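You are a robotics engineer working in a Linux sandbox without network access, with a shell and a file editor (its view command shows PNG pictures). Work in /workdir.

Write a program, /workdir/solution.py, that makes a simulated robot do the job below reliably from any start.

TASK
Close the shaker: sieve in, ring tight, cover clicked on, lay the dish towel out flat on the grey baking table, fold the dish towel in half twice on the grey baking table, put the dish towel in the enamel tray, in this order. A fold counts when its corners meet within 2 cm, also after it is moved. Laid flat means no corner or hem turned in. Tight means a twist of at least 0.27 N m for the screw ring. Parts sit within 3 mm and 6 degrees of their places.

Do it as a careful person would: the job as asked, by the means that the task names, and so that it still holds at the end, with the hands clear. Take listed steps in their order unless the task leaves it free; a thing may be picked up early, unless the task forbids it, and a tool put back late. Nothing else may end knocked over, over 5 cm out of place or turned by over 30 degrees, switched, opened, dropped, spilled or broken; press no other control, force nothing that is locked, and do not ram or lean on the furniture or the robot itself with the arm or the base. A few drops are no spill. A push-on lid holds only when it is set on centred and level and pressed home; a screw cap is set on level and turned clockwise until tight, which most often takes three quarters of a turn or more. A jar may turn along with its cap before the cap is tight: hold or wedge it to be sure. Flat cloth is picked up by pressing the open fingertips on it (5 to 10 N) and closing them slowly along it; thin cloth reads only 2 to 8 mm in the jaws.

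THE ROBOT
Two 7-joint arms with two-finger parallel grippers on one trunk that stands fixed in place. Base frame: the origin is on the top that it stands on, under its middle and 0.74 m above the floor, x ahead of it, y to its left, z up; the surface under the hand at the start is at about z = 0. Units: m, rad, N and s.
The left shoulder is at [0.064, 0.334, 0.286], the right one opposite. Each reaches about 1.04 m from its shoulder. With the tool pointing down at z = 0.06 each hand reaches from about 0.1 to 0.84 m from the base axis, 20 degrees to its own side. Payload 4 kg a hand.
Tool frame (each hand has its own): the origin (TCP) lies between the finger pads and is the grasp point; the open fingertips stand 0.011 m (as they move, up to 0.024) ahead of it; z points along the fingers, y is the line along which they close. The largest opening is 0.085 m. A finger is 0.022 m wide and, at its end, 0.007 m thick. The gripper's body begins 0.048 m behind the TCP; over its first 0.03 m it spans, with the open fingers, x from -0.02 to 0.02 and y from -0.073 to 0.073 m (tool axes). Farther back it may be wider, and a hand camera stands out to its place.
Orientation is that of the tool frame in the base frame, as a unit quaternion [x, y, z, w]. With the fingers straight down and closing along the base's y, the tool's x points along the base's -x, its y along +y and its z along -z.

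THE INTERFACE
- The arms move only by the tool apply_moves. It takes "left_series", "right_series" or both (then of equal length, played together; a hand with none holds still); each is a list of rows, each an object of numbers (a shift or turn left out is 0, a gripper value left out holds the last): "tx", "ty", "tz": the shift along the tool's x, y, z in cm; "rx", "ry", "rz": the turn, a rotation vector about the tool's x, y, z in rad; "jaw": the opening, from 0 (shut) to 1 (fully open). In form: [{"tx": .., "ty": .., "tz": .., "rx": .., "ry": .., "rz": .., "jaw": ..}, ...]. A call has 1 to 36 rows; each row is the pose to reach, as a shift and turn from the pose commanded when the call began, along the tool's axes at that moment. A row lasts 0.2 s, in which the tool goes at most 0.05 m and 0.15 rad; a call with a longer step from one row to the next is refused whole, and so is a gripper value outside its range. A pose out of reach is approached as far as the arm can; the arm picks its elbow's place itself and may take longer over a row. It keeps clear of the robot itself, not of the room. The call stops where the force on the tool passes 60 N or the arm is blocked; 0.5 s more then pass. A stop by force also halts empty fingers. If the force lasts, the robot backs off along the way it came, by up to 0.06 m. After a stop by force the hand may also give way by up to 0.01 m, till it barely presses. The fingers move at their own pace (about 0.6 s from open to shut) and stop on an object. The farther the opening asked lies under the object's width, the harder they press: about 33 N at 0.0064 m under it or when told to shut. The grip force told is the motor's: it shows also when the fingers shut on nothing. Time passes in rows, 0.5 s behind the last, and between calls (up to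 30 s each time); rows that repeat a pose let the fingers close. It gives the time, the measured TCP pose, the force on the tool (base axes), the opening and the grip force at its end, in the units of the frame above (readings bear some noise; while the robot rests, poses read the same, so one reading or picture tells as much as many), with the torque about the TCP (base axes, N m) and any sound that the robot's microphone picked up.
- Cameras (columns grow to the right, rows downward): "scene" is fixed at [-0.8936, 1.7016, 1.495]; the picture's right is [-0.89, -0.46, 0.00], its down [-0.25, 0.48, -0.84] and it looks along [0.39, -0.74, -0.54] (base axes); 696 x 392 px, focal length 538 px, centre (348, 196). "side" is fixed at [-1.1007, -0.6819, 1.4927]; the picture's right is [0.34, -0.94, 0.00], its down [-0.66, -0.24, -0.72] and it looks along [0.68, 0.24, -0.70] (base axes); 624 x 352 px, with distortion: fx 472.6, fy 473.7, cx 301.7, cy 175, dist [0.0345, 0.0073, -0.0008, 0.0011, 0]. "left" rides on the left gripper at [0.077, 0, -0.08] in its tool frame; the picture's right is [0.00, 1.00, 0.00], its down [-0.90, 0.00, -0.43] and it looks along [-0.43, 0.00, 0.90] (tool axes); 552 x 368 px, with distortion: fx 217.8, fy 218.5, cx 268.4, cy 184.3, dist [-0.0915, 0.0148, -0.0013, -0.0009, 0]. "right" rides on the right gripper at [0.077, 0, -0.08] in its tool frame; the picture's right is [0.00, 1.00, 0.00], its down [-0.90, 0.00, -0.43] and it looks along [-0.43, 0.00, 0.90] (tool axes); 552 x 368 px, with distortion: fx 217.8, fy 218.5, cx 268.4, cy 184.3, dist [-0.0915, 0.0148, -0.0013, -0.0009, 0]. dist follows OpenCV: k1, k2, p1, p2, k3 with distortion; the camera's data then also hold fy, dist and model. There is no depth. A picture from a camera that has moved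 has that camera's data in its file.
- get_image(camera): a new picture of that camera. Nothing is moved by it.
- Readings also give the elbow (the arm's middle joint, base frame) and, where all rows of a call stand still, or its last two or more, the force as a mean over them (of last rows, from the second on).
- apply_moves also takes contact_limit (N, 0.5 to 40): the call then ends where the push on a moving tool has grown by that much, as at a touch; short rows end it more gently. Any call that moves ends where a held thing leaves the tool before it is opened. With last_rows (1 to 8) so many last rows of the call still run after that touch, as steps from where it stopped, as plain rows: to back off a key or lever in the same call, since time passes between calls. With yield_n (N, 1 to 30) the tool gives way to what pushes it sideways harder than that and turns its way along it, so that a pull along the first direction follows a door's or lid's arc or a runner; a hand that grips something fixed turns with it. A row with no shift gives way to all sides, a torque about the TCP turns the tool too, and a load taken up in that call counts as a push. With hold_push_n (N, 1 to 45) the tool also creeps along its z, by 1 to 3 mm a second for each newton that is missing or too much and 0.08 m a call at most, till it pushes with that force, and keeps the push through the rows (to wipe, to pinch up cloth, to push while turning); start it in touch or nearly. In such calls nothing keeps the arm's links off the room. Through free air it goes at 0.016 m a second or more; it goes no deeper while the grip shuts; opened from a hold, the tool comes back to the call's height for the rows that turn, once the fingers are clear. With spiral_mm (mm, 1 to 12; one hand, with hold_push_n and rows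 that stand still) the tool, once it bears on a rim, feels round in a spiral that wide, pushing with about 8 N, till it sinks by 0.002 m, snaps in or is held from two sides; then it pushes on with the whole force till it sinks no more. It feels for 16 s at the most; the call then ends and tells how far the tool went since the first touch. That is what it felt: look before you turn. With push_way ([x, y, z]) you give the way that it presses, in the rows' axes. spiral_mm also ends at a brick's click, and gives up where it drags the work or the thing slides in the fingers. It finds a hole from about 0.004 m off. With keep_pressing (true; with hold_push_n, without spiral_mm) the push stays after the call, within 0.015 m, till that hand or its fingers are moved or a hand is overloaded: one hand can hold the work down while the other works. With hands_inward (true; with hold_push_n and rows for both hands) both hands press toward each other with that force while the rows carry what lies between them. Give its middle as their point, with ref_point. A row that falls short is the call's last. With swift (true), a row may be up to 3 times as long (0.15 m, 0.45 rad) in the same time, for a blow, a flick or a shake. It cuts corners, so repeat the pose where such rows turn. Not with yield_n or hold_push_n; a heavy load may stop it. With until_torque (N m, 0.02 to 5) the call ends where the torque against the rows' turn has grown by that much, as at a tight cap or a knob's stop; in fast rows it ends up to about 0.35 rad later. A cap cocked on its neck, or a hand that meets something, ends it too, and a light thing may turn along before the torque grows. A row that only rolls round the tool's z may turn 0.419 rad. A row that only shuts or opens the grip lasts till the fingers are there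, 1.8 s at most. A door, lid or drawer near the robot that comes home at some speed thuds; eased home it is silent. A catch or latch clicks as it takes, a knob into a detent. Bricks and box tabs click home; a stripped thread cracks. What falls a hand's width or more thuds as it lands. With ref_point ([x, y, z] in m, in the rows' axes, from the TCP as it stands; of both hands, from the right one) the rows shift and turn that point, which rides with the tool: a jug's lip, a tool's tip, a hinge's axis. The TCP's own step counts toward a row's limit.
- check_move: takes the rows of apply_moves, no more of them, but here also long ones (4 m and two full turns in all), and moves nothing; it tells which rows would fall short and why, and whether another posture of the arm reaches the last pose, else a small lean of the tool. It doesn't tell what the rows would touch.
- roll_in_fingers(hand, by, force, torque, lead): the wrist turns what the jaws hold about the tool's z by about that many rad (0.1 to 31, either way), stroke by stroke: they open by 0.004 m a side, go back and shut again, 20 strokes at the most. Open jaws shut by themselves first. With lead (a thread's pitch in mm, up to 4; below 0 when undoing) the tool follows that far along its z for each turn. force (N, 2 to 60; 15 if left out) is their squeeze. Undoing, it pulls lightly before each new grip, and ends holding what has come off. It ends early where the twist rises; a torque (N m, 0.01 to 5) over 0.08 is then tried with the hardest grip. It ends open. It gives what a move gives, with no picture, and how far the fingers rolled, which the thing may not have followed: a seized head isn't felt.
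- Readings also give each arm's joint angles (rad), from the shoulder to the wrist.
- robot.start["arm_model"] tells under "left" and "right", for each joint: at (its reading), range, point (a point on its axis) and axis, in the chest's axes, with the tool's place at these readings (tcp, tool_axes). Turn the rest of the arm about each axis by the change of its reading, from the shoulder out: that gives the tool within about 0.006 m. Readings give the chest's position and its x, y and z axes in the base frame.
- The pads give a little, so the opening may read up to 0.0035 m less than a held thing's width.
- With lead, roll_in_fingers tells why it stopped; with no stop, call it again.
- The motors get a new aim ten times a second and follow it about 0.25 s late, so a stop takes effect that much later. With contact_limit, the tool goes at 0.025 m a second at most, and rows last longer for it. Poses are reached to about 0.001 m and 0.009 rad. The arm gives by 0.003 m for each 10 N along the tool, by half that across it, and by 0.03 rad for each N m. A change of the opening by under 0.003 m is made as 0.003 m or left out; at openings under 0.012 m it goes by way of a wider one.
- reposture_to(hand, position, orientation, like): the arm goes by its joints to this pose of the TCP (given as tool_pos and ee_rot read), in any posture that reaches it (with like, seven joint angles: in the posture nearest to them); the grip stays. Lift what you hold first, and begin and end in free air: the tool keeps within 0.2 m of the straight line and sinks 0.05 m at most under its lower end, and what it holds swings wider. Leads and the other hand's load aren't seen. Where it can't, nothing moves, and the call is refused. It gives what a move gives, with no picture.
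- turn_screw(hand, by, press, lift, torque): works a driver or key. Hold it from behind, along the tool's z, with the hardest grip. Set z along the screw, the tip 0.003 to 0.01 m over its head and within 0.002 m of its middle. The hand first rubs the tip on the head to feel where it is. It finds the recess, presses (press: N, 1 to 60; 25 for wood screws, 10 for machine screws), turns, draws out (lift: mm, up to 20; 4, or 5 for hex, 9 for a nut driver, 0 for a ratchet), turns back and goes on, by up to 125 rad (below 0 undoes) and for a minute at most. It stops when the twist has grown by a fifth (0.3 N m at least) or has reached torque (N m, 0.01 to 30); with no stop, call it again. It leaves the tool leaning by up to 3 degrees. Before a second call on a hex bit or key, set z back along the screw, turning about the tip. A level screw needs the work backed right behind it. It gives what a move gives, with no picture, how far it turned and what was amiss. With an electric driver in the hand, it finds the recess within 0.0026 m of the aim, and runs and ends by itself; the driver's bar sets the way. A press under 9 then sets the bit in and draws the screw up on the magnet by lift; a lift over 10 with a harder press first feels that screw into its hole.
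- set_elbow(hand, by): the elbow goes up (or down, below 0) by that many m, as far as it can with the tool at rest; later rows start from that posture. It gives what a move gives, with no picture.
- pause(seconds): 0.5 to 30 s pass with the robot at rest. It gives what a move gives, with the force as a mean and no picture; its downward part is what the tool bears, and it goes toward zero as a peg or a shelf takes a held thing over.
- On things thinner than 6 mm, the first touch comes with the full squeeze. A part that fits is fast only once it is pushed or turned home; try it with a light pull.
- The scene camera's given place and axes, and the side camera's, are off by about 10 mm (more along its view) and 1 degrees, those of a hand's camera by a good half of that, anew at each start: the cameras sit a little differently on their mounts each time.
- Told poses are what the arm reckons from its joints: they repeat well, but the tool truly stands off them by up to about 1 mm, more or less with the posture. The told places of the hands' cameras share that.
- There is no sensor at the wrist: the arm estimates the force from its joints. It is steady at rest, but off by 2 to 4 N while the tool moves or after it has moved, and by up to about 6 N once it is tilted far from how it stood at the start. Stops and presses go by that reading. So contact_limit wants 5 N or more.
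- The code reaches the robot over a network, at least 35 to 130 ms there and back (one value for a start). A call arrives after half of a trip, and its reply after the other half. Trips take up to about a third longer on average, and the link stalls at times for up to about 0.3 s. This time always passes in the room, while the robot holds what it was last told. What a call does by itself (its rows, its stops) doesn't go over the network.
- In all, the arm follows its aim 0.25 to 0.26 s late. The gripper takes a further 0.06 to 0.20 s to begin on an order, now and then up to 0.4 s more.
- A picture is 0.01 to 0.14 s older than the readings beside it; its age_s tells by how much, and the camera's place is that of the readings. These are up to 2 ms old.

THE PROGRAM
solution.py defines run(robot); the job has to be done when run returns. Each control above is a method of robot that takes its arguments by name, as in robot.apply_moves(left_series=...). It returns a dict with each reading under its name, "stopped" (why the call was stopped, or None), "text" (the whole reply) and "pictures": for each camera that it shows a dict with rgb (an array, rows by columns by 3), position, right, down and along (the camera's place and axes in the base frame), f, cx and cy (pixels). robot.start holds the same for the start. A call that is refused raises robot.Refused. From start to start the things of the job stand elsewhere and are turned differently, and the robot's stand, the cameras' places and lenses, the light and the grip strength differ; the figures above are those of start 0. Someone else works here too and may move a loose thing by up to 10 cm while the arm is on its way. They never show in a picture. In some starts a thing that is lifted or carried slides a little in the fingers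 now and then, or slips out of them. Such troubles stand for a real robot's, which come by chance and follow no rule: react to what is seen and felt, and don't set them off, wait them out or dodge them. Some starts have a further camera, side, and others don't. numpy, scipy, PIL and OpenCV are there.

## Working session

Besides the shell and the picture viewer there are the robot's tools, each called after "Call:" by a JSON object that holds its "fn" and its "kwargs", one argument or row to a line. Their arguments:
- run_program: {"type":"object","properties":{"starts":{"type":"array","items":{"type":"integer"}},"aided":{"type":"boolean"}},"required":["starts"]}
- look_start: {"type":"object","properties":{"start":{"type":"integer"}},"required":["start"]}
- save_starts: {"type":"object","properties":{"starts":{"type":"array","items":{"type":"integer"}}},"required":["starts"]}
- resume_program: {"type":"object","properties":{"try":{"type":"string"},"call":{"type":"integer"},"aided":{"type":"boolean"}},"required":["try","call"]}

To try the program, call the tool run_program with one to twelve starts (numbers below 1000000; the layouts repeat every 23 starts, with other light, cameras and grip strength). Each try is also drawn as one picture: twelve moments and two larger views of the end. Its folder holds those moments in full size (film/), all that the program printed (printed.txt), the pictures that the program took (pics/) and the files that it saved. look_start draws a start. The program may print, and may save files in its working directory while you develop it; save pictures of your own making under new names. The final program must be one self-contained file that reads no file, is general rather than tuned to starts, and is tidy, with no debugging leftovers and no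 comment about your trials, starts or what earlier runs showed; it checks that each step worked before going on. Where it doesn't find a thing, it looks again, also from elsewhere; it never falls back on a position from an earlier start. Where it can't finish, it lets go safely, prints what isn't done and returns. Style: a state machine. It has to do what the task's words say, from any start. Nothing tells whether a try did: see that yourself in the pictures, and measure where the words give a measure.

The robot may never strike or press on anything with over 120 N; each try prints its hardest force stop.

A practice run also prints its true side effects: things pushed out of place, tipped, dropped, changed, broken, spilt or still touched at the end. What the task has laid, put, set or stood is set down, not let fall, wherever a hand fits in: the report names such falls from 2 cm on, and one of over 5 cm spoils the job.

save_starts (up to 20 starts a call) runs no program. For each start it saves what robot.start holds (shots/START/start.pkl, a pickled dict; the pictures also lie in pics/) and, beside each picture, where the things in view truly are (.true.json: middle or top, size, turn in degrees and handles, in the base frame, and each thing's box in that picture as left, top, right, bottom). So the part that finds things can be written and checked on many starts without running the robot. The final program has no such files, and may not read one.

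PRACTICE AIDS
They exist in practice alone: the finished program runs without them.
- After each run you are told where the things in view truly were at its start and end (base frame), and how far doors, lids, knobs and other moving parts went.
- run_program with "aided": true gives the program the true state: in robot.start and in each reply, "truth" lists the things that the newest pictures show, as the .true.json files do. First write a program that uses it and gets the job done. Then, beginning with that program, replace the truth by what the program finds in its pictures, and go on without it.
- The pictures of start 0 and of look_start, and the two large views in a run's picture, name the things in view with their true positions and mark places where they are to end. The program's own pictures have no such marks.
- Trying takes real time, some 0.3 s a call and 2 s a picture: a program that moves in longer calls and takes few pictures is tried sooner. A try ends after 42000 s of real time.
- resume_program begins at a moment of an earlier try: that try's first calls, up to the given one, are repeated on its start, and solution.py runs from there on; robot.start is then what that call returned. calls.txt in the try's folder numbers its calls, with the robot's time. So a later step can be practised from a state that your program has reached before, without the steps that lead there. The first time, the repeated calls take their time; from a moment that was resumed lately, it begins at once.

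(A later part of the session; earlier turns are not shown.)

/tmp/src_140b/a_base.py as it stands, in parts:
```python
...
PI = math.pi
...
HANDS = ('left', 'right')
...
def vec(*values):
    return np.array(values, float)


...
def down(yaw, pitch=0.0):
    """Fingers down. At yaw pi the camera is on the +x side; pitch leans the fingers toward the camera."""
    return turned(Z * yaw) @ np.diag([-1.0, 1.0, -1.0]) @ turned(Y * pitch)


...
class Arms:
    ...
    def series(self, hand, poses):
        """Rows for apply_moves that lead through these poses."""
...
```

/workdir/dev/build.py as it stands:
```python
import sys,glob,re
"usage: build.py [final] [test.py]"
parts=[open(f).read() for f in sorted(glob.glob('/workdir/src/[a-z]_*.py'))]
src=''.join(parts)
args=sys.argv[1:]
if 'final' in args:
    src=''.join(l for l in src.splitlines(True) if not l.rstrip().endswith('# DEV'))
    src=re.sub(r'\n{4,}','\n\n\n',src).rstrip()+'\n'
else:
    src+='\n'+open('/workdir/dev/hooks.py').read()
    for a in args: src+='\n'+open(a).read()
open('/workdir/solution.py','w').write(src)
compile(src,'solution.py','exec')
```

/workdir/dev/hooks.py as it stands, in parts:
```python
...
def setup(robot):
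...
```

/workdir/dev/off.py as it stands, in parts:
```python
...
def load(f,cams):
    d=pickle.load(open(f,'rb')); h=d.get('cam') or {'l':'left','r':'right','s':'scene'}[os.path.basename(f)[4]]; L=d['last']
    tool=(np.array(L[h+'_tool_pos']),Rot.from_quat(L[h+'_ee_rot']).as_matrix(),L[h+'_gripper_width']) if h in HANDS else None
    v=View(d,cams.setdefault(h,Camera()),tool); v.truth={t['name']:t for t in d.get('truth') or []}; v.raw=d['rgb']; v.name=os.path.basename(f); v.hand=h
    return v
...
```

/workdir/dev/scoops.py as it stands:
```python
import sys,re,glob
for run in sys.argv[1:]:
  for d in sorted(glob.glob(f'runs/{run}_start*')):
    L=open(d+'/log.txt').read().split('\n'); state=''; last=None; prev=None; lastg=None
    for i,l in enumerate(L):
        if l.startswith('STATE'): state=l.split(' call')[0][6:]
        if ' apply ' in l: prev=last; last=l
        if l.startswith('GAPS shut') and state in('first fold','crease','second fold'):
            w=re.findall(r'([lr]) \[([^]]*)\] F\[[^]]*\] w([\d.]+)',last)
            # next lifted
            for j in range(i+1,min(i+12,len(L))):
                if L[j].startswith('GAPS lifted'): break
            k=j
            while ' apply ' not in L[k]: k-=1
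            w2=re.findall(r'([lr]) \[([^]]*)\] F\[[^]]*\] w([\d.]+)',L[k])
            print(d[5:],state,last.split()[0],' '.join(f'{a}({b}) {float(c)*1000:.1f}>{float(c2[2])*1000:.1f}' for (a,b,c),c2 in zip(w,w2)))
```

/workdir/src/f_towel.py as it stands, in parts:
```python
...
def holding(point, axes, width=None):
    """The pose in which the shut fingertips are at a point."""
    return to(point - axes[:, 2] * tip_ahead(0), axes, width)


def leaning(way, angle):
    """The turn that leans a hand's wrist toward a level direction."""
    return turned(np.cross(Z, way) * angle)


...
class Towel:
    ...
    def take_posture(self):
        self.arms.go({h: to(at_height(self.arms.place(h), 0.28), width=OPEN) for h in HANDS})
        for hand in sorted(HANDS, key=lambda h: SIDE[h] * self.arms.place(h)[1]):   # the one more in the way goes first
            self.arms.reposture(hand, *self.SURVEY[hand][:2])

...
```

View /tmp/a.png

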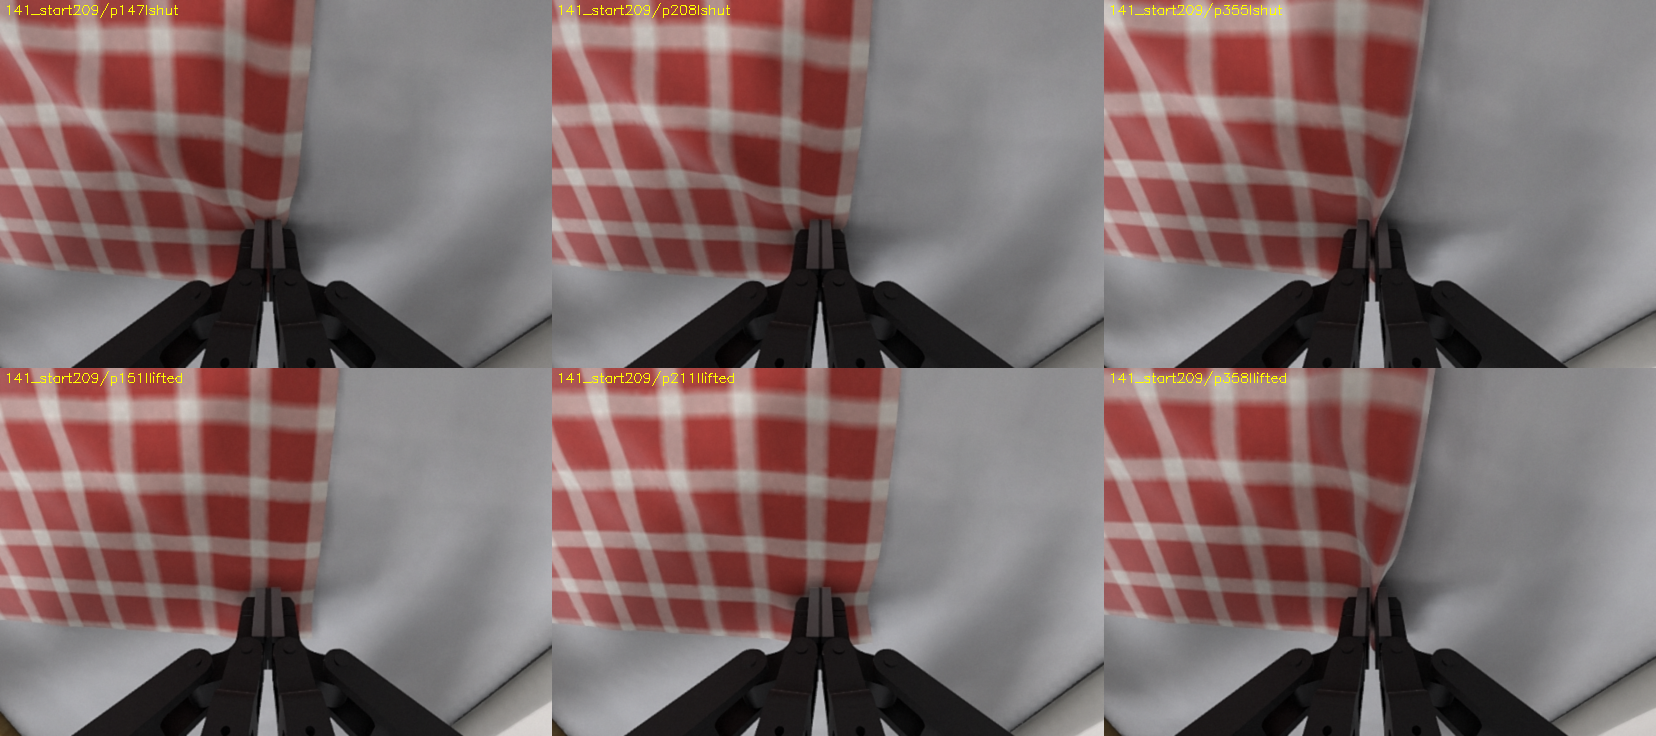

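```bash
cd /workdir; for s in 201 203 205 207 210; do echo == $s; grep -E "^(STATE (first|second|inspect h|inspect q|put|inspect t|crease)|GAPS (hover|landed|stroked|stretched|curled|towed)|STAGGER|SHIFT|FAILED)" runs/141_start$s/log.txt | cut -c1-175 | sed -E 's/ 0\.[0-9]+$//'; done
```

```text
== 201
FAILED spread the right fingers did not get the right layers (0.0 mm)
STATE crease call 258 t 410.3
STATE first fold call 278 t 437.7
SHIFT [[-10, 2, 0], [28, 11, 0]] corners [[338, 210, 0], [641, 214, 0]]
GAPS hover (274 168 18) (308 206 9) (641 214 1) (602 158 41) 01:51 32:79 03:328 12:333 02:370 13:299
GAPS landed (303 173 7) (318 207 10) (652 230 1) (631 191 17) 01:37 32:47 03:328 12:334 02:353 13:313
GAPS stroked (294 207 14) (317 210 8) (651 230 1) (620 245 13) 01:23 32:36 03:328 12:334 02:357 13:305
GAPS stretched (291 205 12) (313 209 7) (651 235 1) (621 261 6) 01:22 32:40 03:334 12:339 02:361 13:312
STATE inspect half call 302 t 472.6
STAGGER left 7 [[290, 206], [296, 203], [296, 203]] [295, 208, 0] [[0.989, 0.15, 0.0], [0.146, -0.989, 0.0]] match 0.92 pale 1 1
STAGGER left 39 [[628, 231], [648, 235], [619, 261]] [645, 261, 0] [[-0.989, -0.15, 0.0], [0.118, -0.993, 0.0]] match 0.93 pale 0 1
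FAILED inspect half the corners lie 39 mm apart
== 203
STATE crease call 237 t 357.6
STATE first fold call 257 t 384.9
FAILED first fold the left fingers did not get the right layers (0.0 mm)
STATE inspect half call 270 t 402.6
FAILED inspect half the corners do not meet
STATE crease call 304 t 435.9
STATE crease call 377 t 531.4
STATE first fold call 388 t 543.5
SHIFT [[-10, 7, 0], [6, 4, 0]] corners [[297, 189, 0], [627, 209, 0]]
GAPS hover (620 152 33) (622 205 11) (284 184 3) (320 137 53) 01:57 32:77 03:301 12:338 02:338 13:312
GAPS landed (625 181 9) (622 209 11) (284 192 3) (324 170 30) 01:28 32:53 03:301 12:338 02:341 13:301
GAPS stroked (622 212 16) (623 209 12) (284 192 2) (295 196 9) 01:5 32:13 03:327 12:339 02:338 13:328
GAPS stretched (623 215 14) (624 213 11) (283 190 1) (292 195 9) 01:3 32:13 03:331 12:341 02:341 13:332
STATE inspect half call 412 t 577.2
STAGGER left 10 [[287, 196], [292, 193], [284, 187]] [285, 190, 0] [[0.997, 0.078, 0.0], [0.07, -0.998, 0.0]] match 0.94 pale 0 1
STAGGER left 11 [[627, 219], [626, 208], [619, 215]] [624, 216, 0] [[-0.997, -0.078, 0.0], [0.08, -0.997, 0.0]] match 0.95 pale 1 1
STATE second fold call 422 t 591.7
SHIFT [[-6, 1, 0], [8, -1, 0]] corners [[282, 191, 0], [307, -51, 0]]
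GAPS hover (344 188 57) (348 188 34) (283 187 1) (292 192 9) 01:23 32:13 03:70 12:72 02:82 13:61
GAPS landed (323 193 37) (325 193 14) (274 189 1) (283 194 9) 01:23 32:13 03:48 12:52 02:60 13:42
GAPS stroked (276 193 10) (287 188 20) (274 189 2) (281 194 8) 01:15 32:10 03:5 12:22 02:9 13:14
GAPS stretched (274 194 7) (281 192 12) (273 188 2) (279 194 6) 01:8 32:9 03:5 12:13 02:7 13:6
GAPS curled (283 201 17) (290 200 22) (282 192 9) (285 191 10) 01:8 32:3 03:12 12:17 02:12 13:15
GAPS stretched (279 205 14) (284 202 21) (279 197 4) (281 195 5) 01:9 32:3 03:13 12:18 02:12 13:17
STATE inspect quarter call 461 t 638.1
STAGGER left 11 [[281, 206], [284, 204], [280, 195]] [276, 200, 0] [[0.996, 0.089, 0.0], [0.098, -0.995, 0.0]] match 0.77 pale 1 0
STATE put away call 467 t 647.4
GAPS towed (236 -582 12) (232 -590 13) (242 -586 6) (241 -586 12) 01:8 32:6 03:6 12:12 02:9 13:9
STATE inspect tray call 475 t 670.2
== 205
STATE crease call 125 t 203.0
STATE first fold call 136 t 214.2
FAILED first fold the left fingers did not get the right layers (0.0 mm)
STATE inspect half call 149 t 230.1
FAILED inspect half the corners do not meet
STATE crease call 175 t 253.7
STATE first fold call 186 t 264.5
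FAILED first fold the left fingers did not get the right layers (0.3 mm)
STATE inspect half call 198 t 279.3
FAILED inspect half the corners do not meet
STATE crease call 233 t 317.5
STATE crease call 303 t 420.2
STATE first fold call 314 t 431.1
SHIFT [[7, 18, 0], [19, 7, 0]] corners [[326, 217, 0], [661, 211, 0]]
GAPS hover (634 157 38) (660 208 10) (317 213 6) (333 135 34) 01:63 32:84 03:301 12:343 02:323 13:335
GAPS landed (653 187 19) (667 216 11) (323 217 7) (352 178 19) 01:33 32:50 03:301 12:344 02:331 13:317
GAPS stroked (641 222 25) (668 215 11) (324 219 7) (333 207 22) 01:31 32:21 03:308 12:344 02:317 13:335
GAPS stretched (637 260 9) (660 243 1) (316 212 6) (327 199 23) 01:29 32:24 03:316 12:345 02:324 13:336
STATE inspect half call 338 t 462.5
STAGGER left 8 [[317, 202], [317, 209], [316, 209]] [314, 208, 0] [[0.992, 0.126, 0.0], [0.113, -0.994, 0.0]] match 0.78 pale 0 1
STAGGER left 33 [[642, 232], [657, 244], [628, 260]] [653, 251, 0] [[-0.992, -0.126, 0.0], [0.138, -0.99, 0.0]] match 0.65 pale 1 1
FAILED inspect half the corners lie 33 mm apart
== 207
FAILED spread the right hand does not hold the towel
STATE crease call 240 t 433.0
STATE first fold call 260 t 460.4
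SHIFT [[17, 3, 0], [-2, 8, 0]] corners [[299, 202, 0], [636, 213, 0]]
GAPS hover (645 158 44) (636 207 11) (296 199 1) (322 142 45) 01:59 32:76 03:323 12:340 02:354 13:322
GAPS landed (641 189 27) (637 215 10) (297 205 1) (318 169 24) 01:31 32:47 03:323 12:340 02:345 13:322
GAPS stroked (640 218 14) (637 215 8) (296 206 1) (308 212 9) 01:7 32:15 03:332 12:341 02:344 13:329
GAPS stretched (640 219 13) (637 215 8) (296 202 1) (308 209 9) 01:7 32:16 03:332 12:341 02:344 13:329
STATE inspect half call 284 t 492.8
STAGGER left 14 [[307, 208], [308, 207], [296, 200]] [297, 202, 0] [[0.999, 0.044, 0.0], [0.025, -1.0, 0.0]] match 0.94 pale 0 1
STAGGER left 8 [[641, 219], [638, 212], [635, 218]] [639, 217, 0] [[-0.999, -0.044, 0.0], [0.039, -0.999, 0.0]] match 0.93 pale 1 1
STATE second fold call 294 t 507.3
SHIFT [[3, 1, 0], [6, 7, 0]] corners [[300, 206, 0], [308, -42, 0]]
GAPS hover (358 201 40) (509 72 3) (301 203 1) (314 209 10) 01:202 32:16 03:53 12:245 02:69 13:238
GAPS landed (348 204 18) (505 71 1) (302 203 1) (314 211 7) 01:206 32:15 03:36 12:242 02:49 13:236
GAPS stroked (306 205 22) (507 71 2) (302 204 1) (313 211 6) 01:242 32:13 03:18 12:244 02:21 13:239
GAPS stretched (303 210 18) (490 52 13) (305 209 1) (315 216 4) 01:244 32:12 03:19 12:242 02:17 13:240
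GAPS curled (322 223 23) (484 51 13) (320 220 1) (322 225 4) 01:236 32:6 03:19 12:235 02:22 13:237
GAPS stretched (274 222 10) (462 65 30) (307 223 1) (308 228 5) 01:245 32:6 03:34 12:223 02:34 13:225
STATE inspect quarter call 333 t 553.4
FAILED inspect quarter the corners do not meet
== 210
STATE crease call 131 t 201.3
FAILED crease the left fingers did not get the right layers (0.0 mm)
STATE crease call 143 t 213.4
STATE first fold call 154 t 223.9
SHIFT [[12, 17, 0], [21, 11, 0]] corners [[329, 225, 0], [664, 216, 0]]
GAPS hover (312 168 48) (328 221 12) (666 213 2) (631 140 29) 01:66 32:85 03:320 12:338 02:359 13:314
GAPS landed (341 219 25) (334 231 12) (672 221 1) (651 174 11) 01:19 32:52 03:313 12:338 02:331 13:322
GAPS stroked (334 230 9) (332 232 8) (671 221 1) (658 224 18) 01:3 32:21 03:324 12:339 02:337 13:326
GAPS stretched (334 230 9) (334 232 6) (676 222 1) (666 226 9) 01:3 32:13 03:332 12:342 02:342 13:332
GAPS curled (338 232 12) (331 231 4) (671 225 1) (662 228 10) 01:10 32:13 03:324 12:340 02:333 13:331
FAILED first fold a pose was out of reach
STATE inspect half call 197 t 277.0
STAGGER left 5 [[335, 232], [331, 230], [331, 229]] [331, 229, 0] [[1.0, -0.005, 0.0], [-0.03, -1.0, 0.0]] match 0.90 pale 1 1
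STAGGER left 7 [[664, 229], [670, 225], [669, 226]] [669, 227, 0] [[-1.0, 0.005, 0.0], [0.0, -1.0, 0.0]] match 0.94 pale 0 1
STATE second fold call 208 t 291.3
FAILED second fold the left hand would come too near something
STATE inspect half call 210 t 296.1
STAGGER left 5 [[335, 231], [331, 230], [330, 229]] [331, 229, 0] [[1.0, -0.005, 0.0], [-0.024, -1.0, 0.0]] match 0.90 pale 1 1
STAGGER left 7 [[664, 229], [669, 225], [669, 225]] [669, 227, 0] [[-1.0, 0.005, 0.0], [0.0, -1.0, 0.0]] match 0.94 pale 0 1
STATE second fold call 221 t 310.3
FAILED second fold the left hand would come too near something
STATE inspect half call 223 t 315.1
FAILED spread the left fingers did not get the right layers (10.1 mm)
FAILED spread a pose was out of reach
FAILED spread the left fingers did not get the right layers (5.3 mm)
FAILED spread the left hand would come too near something
```

```bash
cd /workdir; python3 dev/scoops.py 140 141 | grep -v "first fold" | sed -E 's/0\.([0-9]{3})[0-9]*/.\1/g; s/_start//' ; for s in 201 205 210; do echo == $s; grep -v " pic " runs/141_start$s/log.txt | grep -B12 -A1 "^SHIFT" | grep -E "GAPS|apply|SHIFT" | sed -E 's/ F\[[^]]*\]//g' | cut -c1-150 | tail -9; grep -B6 "STATE first fold" runs/141_start$s/log.txt | grep -E "RECT|GAPS" | tail -2 | cut -c1-200; done
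```

```text
140200 crease 115 l(.629, .202, .025) 2.4>2.4
140200 second fold 198 l(.604, .187, .025) 2.9>2.9 r(.607, .027, .025) 5.3>5.3
140201 crease 159 l(.621, 0.21, .025) 3.0>3.0
140201 crease 209 l(.615, .220, .025) 3.0>3.0
140201 crease 260 l(.609, .223, .025) 1.9>1.9
140201 crease 328 l(.609, .241, .025) 3.0>2.2
140202 crease 374 l(.617, .231, .026) 2.7>2.7
140202 second fold 418 l(.633, .185, .026) 2.7>2.7 r(.633, -.001, .025) 2.3>2.3
140203 crease 123 l(.630, .215, .025) 2.9>2.9
140203 crease 173 l(.628, .220, .025) 3.2>2.9
140203 crease 232 l(.606, .226, .025) 2.5>2.5
140203 crease 291 l(.602, .235, .025) 3.6>1.4
140203 crease 340 l(.599, .239, .025) 2.5>2.5
140203 crease 398 l(.601, .248, .025) 2.2>2.2
140204 crease 138 l(.623, .183, .025) 2.6>2.6
140204 crease 198 l(.623, .183, .024) 2.9>2.6
140204 crease 355 l(.615, .216, .024) 2.9>2.9
140205 crease 119 l(.635, .202, .025) 0.7>0.3
140205 second fold 177 l(.601, .202, .025) 4.3>2.0 r(.619, .037, .026) 5.0>1.7
140205 crease 360 l(.583, .223, .025) 2.6>2.6
140206 crease 274 l(.611, .246, .025) 8.0>8.0
140207 crease 156 l(.621, .217, .025) 2.3>2.0
140209 crease 150 l(.610, .202, .025) 2.4>2.4
140209 second fold 201 l(.631, .174, .026) 4.0>3.2 r(.624, .022, .026) 4.0>2.0
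140210 crease 178 l(.613, .217, .024) 2.8>2.8
140210 second fold 222 l(.594, .184, .025) 3.8>3.2 r(.596, -.007, .025) 2.8>2.8
140211 crease 287 l(.624, .216, .025) 2.9>2.9
141200 crease 230 l(.610, .201, .025) 1.9>1.9
141200 crease 281 l(.607, .205, .025) 2.4>2.4
141201 crease 261 l(.614, .209, .025) 1.9>1.9
141203 crease 240 l(.607, .216, .025) 2.9>2.9
141203 crease 307 l(.609, .224, .025) 2.2>2.2
141203 crease 380 l(.594, .221, .025) 2.5>2.5
141203 second fold 427 l(.600, .174, .025) 4.7>4.7 r(.617, .007, .026) 7.9>2.2
141203 second fold 448 l(.316, .161, .026) 3.6>3.6
141204 crease 252 l(.615, .199, .025) 2.9>2.9
141204 crease 312 l(.617, .195, .025) 2.9>2.9
141205 crease 128 l(.623, .206, .025) 2.0>2.0
141205 crease 178 l(.625, .205, .025) 2.6>2.6
141205 crease 236 l(.624, .206, .025) 2.0>2.0
141205 crease 306 l(.622, .215, .025) 2.6>2.6
141206 crease 266 l(.612, .194, .025) 2.5>2.5
141206 crease 316 l(.605, .188, .025) 2.7>2.7
141206 crease 366 l(.606, .191, .025) 2.7>2.7
141207 crease 243 l(.606, .222, .025) 2.6>2.6
141207 second fold 299 l(.613, .178, .025) 2.3>2.3 r(.620, .014, .025) 2.3>2.3
141207 second fold 320 l(.333, .174, .027) 2.6>2.6
141209 crease 124 l(.614, .192, .025) 2.8>2.4
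141209 crease 194 l(.620, .194, .025) 2.4>2.0
141209 crease 254 l(.614, .195, .025) 2.4>2.4
141209 crease 341 l(.594, .198, .025) 3.2>3.2
141210 crease 134 l(.619, .210, .024) 0.0>0.0
141210 crease 146 l(.613, .207, .024) 2.8>2.8
141211 crease 181 l(.623, .200, .025) 3.5>2.0
== 201
282 apply t=447.0(1) l [0.3431, -0.2271, 0.0258] w0.0411 g0 r [0.6146, -0.2197, 0.0271] w0.0396 g0
283 apply t=449.4(9) l [0.3437, -0.2118, 0.0264] w0.0085 g41 r [0.6179, -0.1968, 0.0269] w0.0030 g5
GAPS shut (306 -213 1) (304 240 10) (615 255 1) (643 -195 9) 01:453 32:450 03:337 12:311 02:560 13:551 0.92
286 apply t=450.6(4) l [0.3424, -0.2046, 0.0351] w0.0019 g17 r [0.6161, -0.1942, 0.0343] w0.0030 g5
GAPS lifted (311 -215 1) (304 240 10) (617 255 1) (640 -193 16) 01:455 32:448 03:330 12:313 02:560 13:548 0.9
289 apply t=452.8(8) l [0.3435, -0.251, 0.0395] w0.0019 g16 r [0.6174, -0.2421, 0.0395] w0.0030 g5
290 apply t=456.9(17) l [0.3051, 0.1627, 0.0596] w0.0019 g17 r [0.5779, 0.1598, 0.0592] w0.0030 g5
SHIFT [[-10, 2, 0], [28, 11, 0]] corners [[338, 210, 0], [641, 214, 0]]
GAPS hover (274 168 18) (308 206 9) (641 214 1) (602 158 41) 01:51 32:79 03:328 12:333 02:370 13:299 0.5
GAPS survey (306 -235 1) (310 254 9) (612 256 1) (648 -223 10) 01:489 32:480 03:342 12:302 02:578 13:584 0.96
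RECT [[646, -226], [630, 250], [312, 255], [308, -236]] sides [476, 319, 491, 338] bulge 6 skew 2 blunt [2, 17, 4, 7]
== 205
318 apply t=440.2(1) l [0.363, -0.2264, 0.0253] w0.0416 g0 r [0.6219, -0.2181, 0.0269] w0.0399 g0
319 apply t=442.5(8) l [0.3647, -0.2065, 0.0261] w0.0020 g38 r [0.6256, -0.1984, 0.0274] w0.0026 g10
GAPS shut (653 -198 10) (646 255 10) (303 251 6) (345 -219 9) 01:453 32:471 03:308 12:343 02:569 13:561 0.93
322 apply t=443.4(3) l [0.3629, -0.2016, 0.0363] w0.0020 g38 r [0.6238, -0.1936, 0.0345] w0.0026 g10
GAPS lifted (651 -194 17) (646 255 10) (303 251 6) (343 -214 19) 01:449 32:466 03:308 12:343 02:565 13:558 0.92
325 apply t=445.5(9) l [0.3643, -0.2584, 0.0397] w0.0020 g39 r [0.6259, -0.2501, 0.0388] w0.0026 g10
326 apply t=449.5(17) l [0.3448, 0.1549, 0.0572] w0.0020 g38 r [0.6066, 0.1587, 0.0545] w0.0026 g10
SHIFT [[7, 18, 0], [19, 7, 0]] corners [[326, 217, 0], [661, 211, 0]]
GAPS hover (634 157 38) (660 208 10) (317 213 6) (333 135 34) 01:63 32:84 03:301 12:343 02:323 13:335 0.52
GAPS survey (664 -221 3) (642 260 11) (305 256 6) (323 -237 3) 01:481 32:493 03:341 12:337 02:597 13:590 0.98
RECT [[659, -223], [639, 263], [305, 253], [320, -235]] sides [485, 334, 488, 339] bulge 7 skew 2 blunt [2, 3, 1, 4]
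== 210
158 apply t=232.6(1) l [0.3492, -0.2356, 0.0255] w0.0409 g0 r [0.6109, -0.2296, 0.0282] w0.0403 g0
159 apply t=234.4(7) l [0.3521, -0.2179, 0.0253] w0.0032 g2 r [0.6138, -0.21, 0.027] w0.0049 g8
GAPS shut (325 -228 17) (303 239 12) (641 244 4) (640 -228 1) 01:467 32:472 03:315 12:338 02:568 13:576 0.95
162 apply t=235.8(6) l [0.35, -0.2111, 0.0347] w0.0018 g30 r [0.6125, -0.2054, 0.0332] w0.0024 g31
GAPS lifted (318 -220 24) (303 238 12) (641 244 4) (637 -222 4) 01:458 32:466 03:319 12:338 02:565 13:568 0.94
165 apply t=237.7(7) l [0.3499, -0.2497, 0.0401] w0.0018 g31 r [0.613, -0.244, 0.0379] w0.0024 g30
166 apply t=241.7(18) l [0.3453, 0.1623, 0.0591] w0.0018 g31 r [0.6073, 0.1599, 0.0566] w0.0024 g31
SHIFT [[12, 17, 0], [21, 11, 0]] corners [[329, 225, 0], [664, 216, 0]]
GAPS hover (312 168 48) (328 221 12) (666 213 2) (631 140 29) 01:66 32:85 03:320 12:338 02:359 13:314 0.51
GAPS survey (308 -242 1) (310 246 12) (643 242 5) (651 -237 3) 01:488 32:479 03:343 12:333 02:588 13:591 0.98
RECT [[650, -236], [636, 248], [307, 248], [308, -243]] sides [484, 329, 491, 341] bulge 5 skew 3 blunt [1, 8, 7, 7]
```

```bash
cd /workdir; for s in 200 202 208 206 211; do echo == $s; grep -E "^(STATE|FAILED)" runs/141_start$s/log.txt | sed -E 's/STATE //; s/ call [0-9]+ t /@/; s/\.[0-9]$//' | grep -v "^inspect@\|inspect corners" | tr '\n' ';' | cut -c1-1100; echo; done
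```

```text
== 200
turn to towel@0;untangle@17;untangle@98;spread@146;smooth@184;spread@231;smooth@256;draw nearer@296;square up@306;square up@321;crease@336;first fold@347;FAILED first fold the left fingers did not get the right layers (0.0 mm);inspect half@362;FAILED inspect half the corners do not meet;smooth@370;crease@386;first fold@397;FAILED first fold a pose was out of reach;inspect half@420;FAILED inspect half the corners do not meet;untangle@433;untangle@524;

== 202
turn to towel@0;untangle@27;spread@109;spread@150;smooth@179;spread@243;smooth@273;spread@360;smooth@390;spread@450;smooth@480;square up@528;draw nearer@544;square up@553;

== 208
turn to towel@0;untangle@17;spread@96;smooth@129;spread@164;smooth@204;spread@252;FAILED spread the left hand would come too near something;spread@270;FAILED spread the left hand would come too near something;spread@288;FAILED spread the left hand would come too near something;spread@305;smooth@335;spread@384;smooth@412;spread@460;smooth@490;spread@538;

== 206
turn to towel@0;untangle@16;untangle@103;spread@156;spread@194;smooth@223;spread@297;smooth@328;draw nearer@368;square up@378;crease@393;first fold@403;FAILED first fold the left fingers did not get the right layers (0.0 mm);inspect half@418;FAILED inspect half the corners do not meet;smooth@426;crease@442;first fold@453;FAILED first fold the left fingers did not get the right layers (0.0 mm);inspect half@467;FAILED inspect half the corners do not meet;smooth@475;crease@491;first fold@501;FAILED first fold a pose was out of reach;inspect half@522;FAILED inspect half the corners do not meet;untangle@530;

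== 211
turn to towel@0;untangle@15;spread@68;spread@102;smooth@144;spread@198;smooth@224;crease@274;square up@286;first fold@302;FAILED first fold a pose was out of reach;inspect half@324;FAILED inspect half the corners do not meet;untangle@337;spread@421;smooth@453;spread@538;FAILED spread stopped in row 2 (left hand): the force on the tool passed its limit at 74 N (the readings are from after the stop); the commanded pose is now the measured one;smooth@557;
```

```bash
cd /workdir; cat > dev/ff.py <<'E'
import sys,re,glob
import numpy as np
def pts(l): return np.array([[int(v) for v in m.split()] for m in re.findall(r'\(([-\d ]+)\)',l)])
for run in sys.argv[1:]:
  for d in sorted(glob.glob(f'runs/{run}_start*')):
    L=open(d+'/log.txt').read().split('\n'); state=''; flat=None
    for i,l in enumerate(L):
        if l.startswith('STATE'): state=l.split(' call')[0][6:]
        if l.startswith('GAPS survey') and state!='inspect half': flat=pts(l)
        if state=='first fold':
            if l.startswith('GAPS lifted') and 'lift' not in dir() or l.startswith('GAPS lifted') and lift is None: lift=pts(l)
            if l.startswith('SHIFT'): sh=l[6:].split(' corners')[0]
            if l.startswith('GAPS hover'):
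                h=pts(l); left=np.argsort(-flat[:,1])[:2]; left=left[np.argsort(flat[left,0])]
                right=np.argsort(flat[:,1])[:2]; right=right[np.argsort(flat[right,0])]
                print(d[5:].replace('_start',' '),'flat L',flat[left,:2].tolist(),'R',flat[right,:2].tolist(),'moved',(h-flat)[left,:2].tolist(),sh,end=' ')
                for j in range(i,len(L)):
                    if L[j].startswith('STATE'): break
                    if L[j].startswith('GAPS stroked'):
                        s=pts(L[j]); print('then',(s-h)[left,:2].tolist(),'top-low',(s[right]-s[left]).tolist(),end='')
                print()
        else: lift=None
E
python3 dev/ff.py 138 139 140 141 | tr -d ',' | sed 's/\] \[/|/g; s/\[\[/[/g; s/\]\]/]/g'; cat src/a_base.py | sed -n 1,400p | grep -n "def \|class " | head -80
```

```text
138 211 flat L [318 214|657 245] R [351 -270|693 -239] moved [30 -378|23 -371]|-5 -16 0] corner [689 -206 0] then [0 -55|3 -87] top-low [-4 -29 -17|3 -6 -12]
139 211 flat L [299 230|637 245] R [306 -258|651 -244] moved [-2 -47|0 -45]|[-8 9 0|0 11 0] then [-1 0|-2 10] top-low [6 -10 24|4 -12 10]
140 200 flat L [305 246|641 242] R [292 -246|634 -248] moved [-2 -29|-2 -27]|[3 8 0|-2 12 0] then [-3 2|-3 14] top-low [0 -11 22|-1 -9 4]
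140 202 flat L [323 262|647 254] R [292 -221|629 -232] moved [5 -48|11 -52]|[-8 12 0|14 1 0] then [2 6|6 8] top-low [-13 -52 10|-13 -53 6]
140 204 flat L [311 249|650 254] R [307 -236|651 -234] moved [-7 -45|-3 -41]|[0 9 0|-2 8 0] then [0 9|1 2] top-low [10 5 19|-8 -8 17]
140 205 flat L [323 255|661 244] R [310 -233|652 -247] moved [-29 -41|-24 -22]|[-5 3 0|-20 15 0] then [-7 1|-13 23] top-low [19 -1 11|0 -1 10]
140 206 flat L [306 278|643 274] R [310 -214|652 -208] moved [-5 -71|0 -61]|[-10 8 0|-4 14 0] then [-1 1|-4 15] top-low [2 -3 14|-11 -12 25]
140 209 flat L [307 263|642 242] R [300 -229|637 -237] moved [4 -36|9 -43]|[1 2 0|14 1 0] then [4 5|8 9] top-low [4 -9 15|-13 10 27]
140 210 flat L [308 245|643 245] R [303 -238|646 -246] moved [-24 -47|-20 -35]|[-27 -2 0|-13 5 0] then [-6 10|-3 1] top-low [21 3 1|1 0 6]
140 211 flat L [316 244|651 245] R [316 -243|654 -244] moved [1 -37|6 -42]|[-1 7 0|10 0 0] then [2 4|3 3] top-low [5 6 19|4 -1 13]
141 201 flat L [310 254|612 256] R [306 -235|648 -223] moved [-2 -48|29 -42]|[-10 2 0|28 11 0] then [9 4|10 16] top-low [-23 -3 6|-31 15 12]
141 203 flat L [283 239|617 260] R [313 -246|655 -227] moved [1 -55|5 -55]|[-10 7 0|6 4 0] then [0 8|1 4] top-low [11 4 7|-1 3 4]
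141 205 flat L [305 256|642 260] R [323 -237|664 -221] moved [12 -43|18 -52]|[7 18 0|19 7 0] then [7 6|8 7] top-low [9 -12 15|-27 7 14]
141 207 flat L [299 259|640 261] R [321 -234|652 -217] moved [-3 -60|-4 -54]|[17 3 0|-2 8 0] then [0 7|1 8] top-low [12 6 8|3 3 6]
141 210 flat L [310 246|643 242] R [308 -242|651 -237] moved [18 -25|23 -29]|[12 17 0|21 11 0] then [4 11|5 8] top-low [2 -2 1|-13 3 17]
26:def say(*a):  # DEV
31:class Failed(Exception):
35:class Parted(Failed):
41:def vec(*values):
45:def norm(v):
49:def unit(v):
53:def turned(rotvec):
57:def at_height(p, z):
61:def heading(v):
65:def wrapped(angle, period=2 * PI):
69:def down(yaw, pitch=0.0):
74:def inward(hand, pitch, swing=0.0):
79:def tip_ahead(width):
84:def to(position=None, axes=None, width=None):
89:def hand_spheres(position, axes, width):
101:def room_clearance(position, axes, posts):
112:class Chain:
115:    def __init__(self, start, hand):
122:    def forward(self, joints):
128:    def posture(self, position, axes):
129:        def misfit(joints):
141:class Arms:
144:    def __init__(self, robot):
152:    def place(self, hand):
155:    def axes(self, hand):
158:    def width(self, hand):
161:    def force(self, hand):
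164:    def call(self, control, **arguments):
180:    def series(self, hand, poses):
191:    def path(self, keys, step, soft):
218:    def go(self, *keys, step=0.046, soft=0, **options):
238:    def move(self, hand, *keys, **options):
241:    def grip(self, hand, width, rows=2):
244:    def leave(self, *keys, **options):
251:    def settle(self, hand, position, axes):
256:    def feel(self, hand, shift, limit=6):
260:    def reaches(self, hand, *keys):
267:    def reposture(self, hand, position, axes):
273:    def travel(self, hand, position, axes, width=None):
```

```bash
cd /workdir; sed -n 60,300p src/a_base.py; sed -n 205,212p runs/141_start211/calls.txt | cut -c1-300
```

```text
def heading(v):
    return math.atan2(v[1], v[0])


def wrapped(angle, period=2 * PI):
    return (angle + period / 2) % period - period / 2


def down(yaw, pitch=0.0):
    """Fingers down. At yaw pi the camera is on the +x side; pitch leans the fingers toward the camera."""
    return turned(Z * yaw) @ np.diag([-1.0, 1.0, -1.0]) @ turned(Y * pitch)


def inward(hand, pitch, swing=0.0):
    """Fingers leaning toward the other arm with the camera beneath; swing points them toward +x."""
    return down(PI + SIDE[hand] * (PI / 2 + swing), -pitch)


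def tip_ahead(width):
    """How far the fingertips stand ahead of the TCP at an opening."""
    return 0.011 + 0.013 * (1 - (width / OPEN) ** 2)


def to(position=None, axes=None, width=None):
    """One hand's part of a key pose; what is left out stays as it is."""
    return None if position is None else np.array(position, float), axes, width


def hand_spheres(position, axes, width):
    """Centres and radii of spheres that stand for the fingers, the gripper, its camera and the wrist."""
    tip, half = tip_ahead(width), width / 2
    finger = [(half + 0.0035, tip - 0.003, 0.003), (half + 0.005, tip - 0.016, 0.005),
              (half + 0.009, tip - 0.034, 0.008), (0.6 * half + 0.036, -0.06, 0.013)]
    balls = [(x * max(0.004, 0.011 - r), y * s, z, r) for y, z, r in finger for x in (-1, 1) for s in (-1, 1)]
    balls += [(0, 0, -0.075, 0.03), (0, 0, -0.11, 0.042), (0, 0, -0.2, 0.05), (0, 0, -0.31, 0.055),
              (0.077, 0, -0.085, 0.025), (0.06, 0, -0.17, 0.04)]
    balls = np.array(balls)
    return position + balls[:, :3] @ axes.T, balls[:, 3]


def room_clearance(position, axes, posts):
    """Distance of a hand's body from the table, the walls, the cupboard and posts (each a top's middle and a radius)."""
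    centres, radii = hand_spheres(position, axes, 0.04)
    x, y, z = centres[-10:].T
    rooms = [np.hypot(np.maximum(CUPBOARD_X - x, 0), np.maximum(CUPBOARD_Z - z, 0)), WALL_X - x, y - WALL_Y, z]
    rooms += [np.hypot(np.maximum(np.hypot(x - top[0], y - top[1]) - radius, 0), np.maximum(z - top[2], 0)) for top, radius in posts]
    return (np.min(rooms, axis=0) - radii[-10:]).min()


# ---------------------------------------------------------------- motion

class Chain:
    """Kinematics of one arm, used to choose plain elbow-up postures."""

    def __init__(self, start, hand):
        model, chest = start['arm_model'][hand], np.array(start['chest position'])
        self.at, self.range = np.array(model['at']), np.array(model['range'])
        self.points, self.axes = np.array(model['point']) + chest, unit(model['axis'])
        self.tcp = np.array(model['tcp']) + chest
        self.tool = Rot.from_matrix(np.array(model['tool_axes']).T).as_matrix()

    def forward(self, joints):
        axes, shift = np.eye(3), np.zeros(3)
        for point, step in zip(self.points, turned(self.axes * (joints - self.at)[:, None])):
            shift, axes = shift + axes @ (point - step @ point), axes @ step
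        return axes @ self.tcp + shift, axes @ self.tool

    def posture(self, position, axes):
        def misfit(joints):
            p, r = self.forward(joints)
            return np.r_[(p - position) * 10, Rot.from_matrix(r.T @ axes).as_rotvec() * 3,
                         joints * [0, 0.002, 0.02, 0, 0.004, 0, 0.002]]

        low, high = self.range[:, 0] + 0.05, self.range[:, 1] - 0.05
        low[5] = 0.05
        base = heading(position - self.points[0]) * self.axes[0][2]
        seeds = [np.clip([base, 0.5, 0, 1.6, 0, 1.0, roll], low + 0.01, high - 0.01) for roll in (0, 2, -2)]
        return min((least_squares(misfit, q, bounds=(low, high)) for q in seeds), key=lambda fit: fit.cost).x


class Arms:
    """Moves both hands through key poses given in the base frame, and keeps the newest readings."""

    def __init__(self, robot):
        self.robot, self.reading = robot, robot.start
        self.posts = []         # what stands in the way and is no longer to be touched
        self.snapped = False    # whether the microphone has picked up a snap
        self.calls, self.truth = 0, robot.start.get('truth')  # DEV
        if 'arm_model' not in robot.start: robot.start['arm_model'] = pickle.load(open('/workdir/shots/0/start.pkl', 'rb'))['arm_model']; robot.start.setdefault('chest position', [0, 0, 0.2858])  # DEV
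        self.chain = {h: Chain(robot.start, h) for h in HANDS}

    def place(self, hand):
        return np.array(self.reading[hand + '_tool_pos'])

    def axes(self, hand):
        return Rot.from_quat(self.reading[hand + '_ee_rot']).as_matrix()

    def width(self, hand):
        return self.reading[hand + '_gripper_width']

    def force(self, hand):
        return np.array(self.reading[hand + '_force'])

    def call(self, control, **arguments):
        t0 = time.time(); self.calls += 1  # DEV
        try:
            reply = getattr(self.robot, control)(**arguments)
        except self.robot.Refused as refusal:
            say(self.calls, control, 'REFUSED', refusal)  # DEV
            raise Failed(f'{control} was refused: {refusal}') from None
        self.snapped |= any(line.startswith('heard:') and ('snap' in line or 'click' in line) for line in reply['text'].split('\n'))
        if 'left_tool_pos' in reply:
            self.reading = reply
            say(self.calls, control[:5], 't=%.1f(%d)' % (reply['time'], time.time() - t0), *['%s %s F%s w%.4f g%d' % (h[0], np.round(self.place(h), 4).tolist(), reply[h + '_force'], self.width(h), reply[h + '_gripper_force']) for h in HANDS if h + '_series' in arguments or arguments.get('hand') == h])  # DEV
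            [say('    |', l[:200]) for l in reply['text'].split('\n') if not l.startswith(('time:', 'left_', 'right_', 'chest', 'left joints', 'right joints', 'stops so'))]  # DEV
        if control == 'check_move' and 'short' in reply['text']: say(self.calls, 'check', reply['text'][:150])  # DEV
        if reply.get('truth'): self.truth = reply['truth']  # DEV
        return reply

    def series(self, hand, poses):
        """Rows for apply_moves that lead through these poses."""
        origin, frame = self.place(hand), self.axes(hand)
        rows = []
        for position, axes, width in poses:
            change = np.r_[frame.T @ (position - origin) * 100, Rot.from_matrix(frame.T @ axes).as_rotvec()]
            rows.append(dict(zip(('tx', 'ty', 'tz', 'rx', 'ry', 'rz'), change.tolist())))
            if width is not None:
                rows[-1]['jaw'] = float(np.clip(width / OPEN, 0, 1))
        return rows

    def path(self, keys, step, soft):
        """One pose per row and hand. Corners are rounded over `soft` rows, else the ends are eased."""
        hands = [h for h in HANDS if any(h in key for key in keys)]
        now = {h: (self.place(h), self.axes(h)) for h in hands}
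        poses = {h: [] for h in hands}
        for index, key in enumerate(keys):
            legs, count = {}, key.get('rows', 1)
            for h in hands:
                (p, r), (q, s, width) = now[h], key.get(h, to())
                now[h] = q, s = p if q is None else q, r if s is None else s
                legs[h] = p, r, q - p, Rot.from_matrix(r.T @ s).as_rotvec(), width
                count = max(count, math.ceil(max(norm(q - p) / step, norm(legs[h][3]) / 0.135)))
            shares = [1.0] * count
            if not soft and count >= 3 and index == len(keys) - 1:
                shares[-1:] = [0.7, 0.3]
            if not soft and count >= 3 and index == 0:
                shares[:1] = [0.3, 0.7]
            for u in np.cumsum(shares) / sum(shares):
                for h, (p, r, shift, turn, width) in legs.items():
                    poses[h].append((p + shift * u, r @ turned(turn * u), width))
        for h in hands if soft else ():
            padded = [(self.place(h), self.axes(h), None)] * (soft - 1) + poses[h] + poses[h][-1:] * (soft - 1)
            windows = [padded[i:i + soft] for i in range(len(padded) - soft + 1)]
            poses[h] = [(np.mean([p for p, _, _ in w], axis=0),
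                         Rot.from_matrix([r for _, r, _ in w]).mean().as_matrix(), w[0][2]) for w in windows]
        return poses

    def go(self, *keys, step=0.046, soft=0, **options):
        """Move through key poses, each a dict of hand: to(...), with 'rows' for its least duration."""
        poses = self.path(keys, step, soft)
        for h, rows in poses.items():
            least = min(0.008, room_clearance(self.place(h), self.axes(h), self.posts) - 0.002)
            if min(room_clearance(p, r, self.posts) for p, r, _ in rows) < least:
                raise Failed(f'the {h} hand would come too near something')
        count = len(next(iter(poses.values())))
        size = math.ceil(count / math.ceil(count / 36))
        for first in range(0, count, size):
            rows = {h + '_series': self.series(h, poses[h][first:first + size]) for h in poses}
            reply = self.call('apply_moves', **rows, **options)
            if 'out of reach' in reply['text']:
                raise Failed('a pose was out of reach')
            if reply['stopped'] and 'as was asked' not in reply['text']:
                raise (Parted if 'left the tool' in reply['text'] else Failed)(reply['stopped'])
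            if reply['stopped']:
                break
        return reply

    def move(self, hand, *keys, **options):
        return self.go(*[{hand: key} for key in keys], **options)

    def grip(self, hand, width, rows=2):
        return self.go({hand: to(width=width), 'rows': rows})

    def leave(self, *keys, **options):
        """Move with fingers that are not meant to keep what they touch."""
        for _ in range(3):
            with contextlib.suppress(Parted):
                return self.go(*keys, **options)
        return self.go(*keys, **options)

    def settle(self, hand, position, axes):
        """Take out what is left of the arm's following error."""
        if norm((self.place(hand) - position)[:2]) > 0.0005:
            self.go({hand: to(position, axes), 'rows': 2})

    def feel(self, hand, shift, limit=6):
        """Move slowly until the hand or its load touches something; tells whether it did."""
        return bool(self.move(hand, to(self.place(hand) + shift), step=0.004, contact_limit=limit)['stopped'])

    def reaches(self, hand, *keys):
        poses = self.path([{hand: key} for key in keys], 1.0, 0)[hand]
        if min(room_clearance(p, r, self.posts) for p, r, _ in poses) < 0.008:
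            return False
        poses = poses[::-1][::math.ceil(len(poses) / 12)][::-1] if len(poses) > 36 else poses
        return 'fall short' not in self.call('check_move', **{hand + '_series': self.series(hand, poses)})['text']

    def reposture(self, hand, position, axes):
        position = np.array(position, float)
        self.call('reposture_to', hand=hand, position=position.tolist(),
                  orientation=Rot.from_matrix(axes).as_quat().tolist(),
                  like=self.chain[hand].posture(position, axes).tolist())

    def travel(self, hand, position, axes, width=None):
        """Go through free air: straight if the arm can, else by its joints."""
        if self.reaches(hand, to(position, axes, width)):
            self.move(hand, to(position, axes, width))
        else:
            self.reposture(hand, position, axes)
            if width is not None:
                self.grip(hand, width)

205 313.5 s apply_moves
206 313.6 s get_image
207 313.8 s get_image
208 315.6 s apply_moves
209 319.2 s apply_moves
210 320.1 s apply_moves
211 321.1 s apply_moves
212 322.1 s apply_moves
```

```bash
cd /workdir; grep -B7 -A3 "FAILED spread the left hand would" runs/141_start208/log.txt | grep -v " pic " | sed -E 's/ F\[[^]]*\]//g' | cut -c1-170 | head -30; echo; grep -B9 -A3 "FAILED spread stopped" runs/141_start211/log.txt | cut -c1-200; python3 - <<'E'
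import json,glob
f=sorted(glob.glob('/workdir/shots/*/pics/*.true.json')+glob.glob('/workdir/shots/*/*.true.json'))
print(len(f))
seen=set()
for p in f:
    t=json.load(open(p))
    for th in (t if isinstance(t,list) else t.get('things',t)):
        s=json.dumps(th)
        if 'drying board' in s and len(seen)<4:
            k=s[:260]
            if k not in seen: seen.add(k); print(k)
E
```

```text
hem [0.6, -0.284, 0.0] [0.283, 0.026, 0.0] len 0.443 straight -0.94 bare 0.06 blunt 0.70 -> -1.89 - 0.3
hem [0.634, 0.196, 0.0] [0.281, -0.032, 0.0] len 0.420 straight -0.77 bare 0.06 blunt 0.70 -> -1.86 - 0.3
hem [0.298, 0.218, 0.0] [0.264, -0.211, 0.0] len 0.430 straight 0.96 bare 1.00 blunt 0.30 -> 0.80 - 0.0
STATE spread call 157 t 252.5
spread 1.0 {'left': 1.6643351647996472, 'right': -1.1544772118625062}
158 apply t=257.1(3) l [0.3975, 0.1937, 0.2798] w0.0464 g0 r [0.3823, -0.1919, 0.2801] w0.0460 g0
159 apply t=261.1(2) l [0.3044, 0.2089, 0.0843] w0.0464 g0 r [0.2738, -0.2066, 0.0861] w0.0460 g0
FAILED spread the left hand would come too near something
160 apply t=262.4(0) l [0.3038, 0.2091, 0.0897] w0.0404 g0 r [0.2738, -0.207, 0.0908] w0.0400 g0
STATE inspect call 160 t 262.4
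161 apply t=266.5(3) l [0.3966, 0.1943, 0.2801] w0.0852 g0 r [0.3821, -0.1946, 0.2797] w0.0852 g0
--
hem [0.6, -0.285, 0.0] [0.283, 0.025, 0.0] len 0.443 straight -0.94 bare 0.06 blunt 0.62 -> -1.82 - 0.3
hem [0.634, 0.196, 0.0] [0.282, -0.031, 0.0] len 0.419 straight -0.77 bare 0.06 blunt 0.63 -> -1.80 - 0.3
hem [0.298, 0.218, 0.0] [0.264, -0.211, 0.0] len 0.430 straight 0.96 bare 1.00 blunt 0.27 -> 0.84 - 0.0
STATE spread call 164 t 270.5
spread 1.0 {'left': 1.6688859272408978, 'right': -1.1485863048742022}
165 apply t=274.9(3) l [0.3981, 0.1947, 0.2798] w0.0464 g0 r [0.3824, -0.1931, 0.2794] w0.0464 g0
166 apply t=278.9(3) l [0.3041, 0.2078, 0.0842] w0.0464 g0 r [0.2739, -0.2071, 0.087] w0.0464 g0
FAILED spread the left hand would come too near something
167 apply t=280.2(1) l [0.3048, 0.208, 0.0903] w0.0404 g0 r [0.2739, -0.2069, 0.0894] w0.0404 g0
STATE inspect call 167 t 280.2
168 apply t=284.2(3) l [0.3964, 0.1943, 0.28] w0.0852 g0 r [0.3821, -0.1944, 0.2808] w0.0852 g0
--
hem [0.6, -0.284, 0.0] [0.282, 0.022, 0.0] len 0.441 straight -0.94 bare 0.00 blunt 0.68 -> -1.91 - 0.3
hem [0.633, 0.196, 0.0] [0.281, -0.03, 0.0] len 0.418 straight -0.76 bare 0.06 blunt 0.66 -> -1.82 - 0.3
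hem [0.297, 0.218, 0.0] [0.264, -0.211, 0.0] len 0.430 straight 0.96 bare 1.00 blunt 0.32 -> 0.79 - 0.0
STATE spread call 171 t 288.2
spread 1.0 {'left': 1.642146639500237, 'right': -1.136675048991222}
172 apply t=292.6(3) l [0.3969, 0.1947, 0.2803] w0.0464 g0 r [0.3822, -0.1936, 0.2801] w0.0464 g0

GAPS survey (331 -252 2) (296 232 1) (626 256 3) (658 -225 9) 01:485 32:482 03:328 12:330 02:587 13:583 0.98
RECT [[668, -235], [632, 255], [288, 237], [337, -246]] sides [491, 344, 485, 331] bulge 6 skew 21 blunt [13, 4, 11, 1]
STATE inspect corners call 350 t 538.5
STATE spread call 350 t 538.5
spread 1.0 {'left': 1.4946135555096376, 'right': -1.6374372445270593}
351 apply t=543.0(2) l [0.3973, 0.2004, 0.2807] F[1.0, 1.4, 1.8] w0.0464 g0
352 apply t=547.0(2) l [0.3035, 0.2191, 0.0842] F[-1.0, 1.0, 1.6] w0.0464 g0 r [0.3445, -0.2365, 0.0841] F[0.7, 0.4, -1.7] w0.0464 g0
353 apply t=548.2(1) l [0.3051, 0.2192, 0.0415] F[1.0, 0.5, 5.2] w0.0467 g0 r [0.3448, -0.2366, 0.0337] F[-0.4, -0.2, -2.0] w0.0464 g0
    | stopped in row 2 (left hand): the force on the tool passed its limit at 74 N (the readings are from after the stop); the commanded pose is now the measured one
FAILED spread stopped in row 2 (left hand): the force on the tool passed its limit at 74 N (the readings are from after the stop); the commanded pose is now the measured one
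354 apply t=549.2(1) l [0.3051, 0.2202, 0.089] F[-0.8, 0.5, 1.3] w0.0400 g0 r [0.3451, -0.2364, 0.0905] F[0.4, 0.0, -1.4] w0.0403 g0
STATE inspect call 354 t 549.2
355 apply t=553.2(2) l [0.3976, 0.1999, 0.2802] F[0.8, 0.6, 1.8] w0.0853 g0
92
```

```bash
cd /workdir; cat > dev/probe.py <<'E'
def run(robot):
    job=setup(robot); f=job.folding; arms=job.arms
    job.spreading.take_posture()
    import re
    def trial(y0,y1,xl,xr,pl,pr,ll,lr):
        grips=down(PI,pl),down(PI,pr); radius=(y1-y0)/2
        def both(u,z,lean,ahead=0.0,extra=0):
            return {h:holding(vec(x,y0+(y1-y0)*u+ahead,z),leaning(Y,lean+extra*e)@g,0) for h,x,g,e in zip(HANDS,(xl,xr),grips,(ll,lr))}
        keys=[both(0,0.06,0,-0.02),both(0,0.003,0,-0.02),both(0,0.018,0)]
        keys+=[both(u,r*radius,0,0,e) for u,r,e in ((0.075,.22,.5),(0.15,0.44,1),(.25,.59,1),(0.35,0.74,1),(0.55,0.81,1),(0.775,0.66,.5),(0.89,0.38,0))]
        keys+=[both(1,0.035,0.1,-0.02),both(1,0.012,0.15,0.015),both(1,0.022,0,0.045),both(1,0.07,0,0.045)]
        t=robot.check_move(**{h+'_series':arms.series(h,[k[h] for k in keys]) for h in HANDS})['text']
        m=re.findall(r'row (\d+)[^;]*?(other arm|joint|reach|stretch)[^;]*; short by ([\d.]+)',t)
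        return 'ok' if 'fall short' not in t else (m[:3] or t[:200])
    t0=time.time()
    for y0,y1 in ((-0.25,0.17),(-0.275,0.17)):
      for pl,pr in ((0,0.45),(0.06,0.36),(0,0.36),(0,0.28),(-0.05,0.36)):
        for ll,lr in ((0,0),(0.2,0),(0,-0.2),(0.2,-0.2)):
            print(y0,'pl',pl,'pr',pr,'ll',ll,'lr',lr,[trial(y0,y1,xl,xr,pl,pr,ll,lr) for xl,xr in ((0.33,0.605),(0.35,0.62),(0.36,0.615))],int(time.time()-t0),flush=True)
            if time.time()-t0>300: return
E
python3 dev/build.py dev/probe.py
```

```text
(no output)
```

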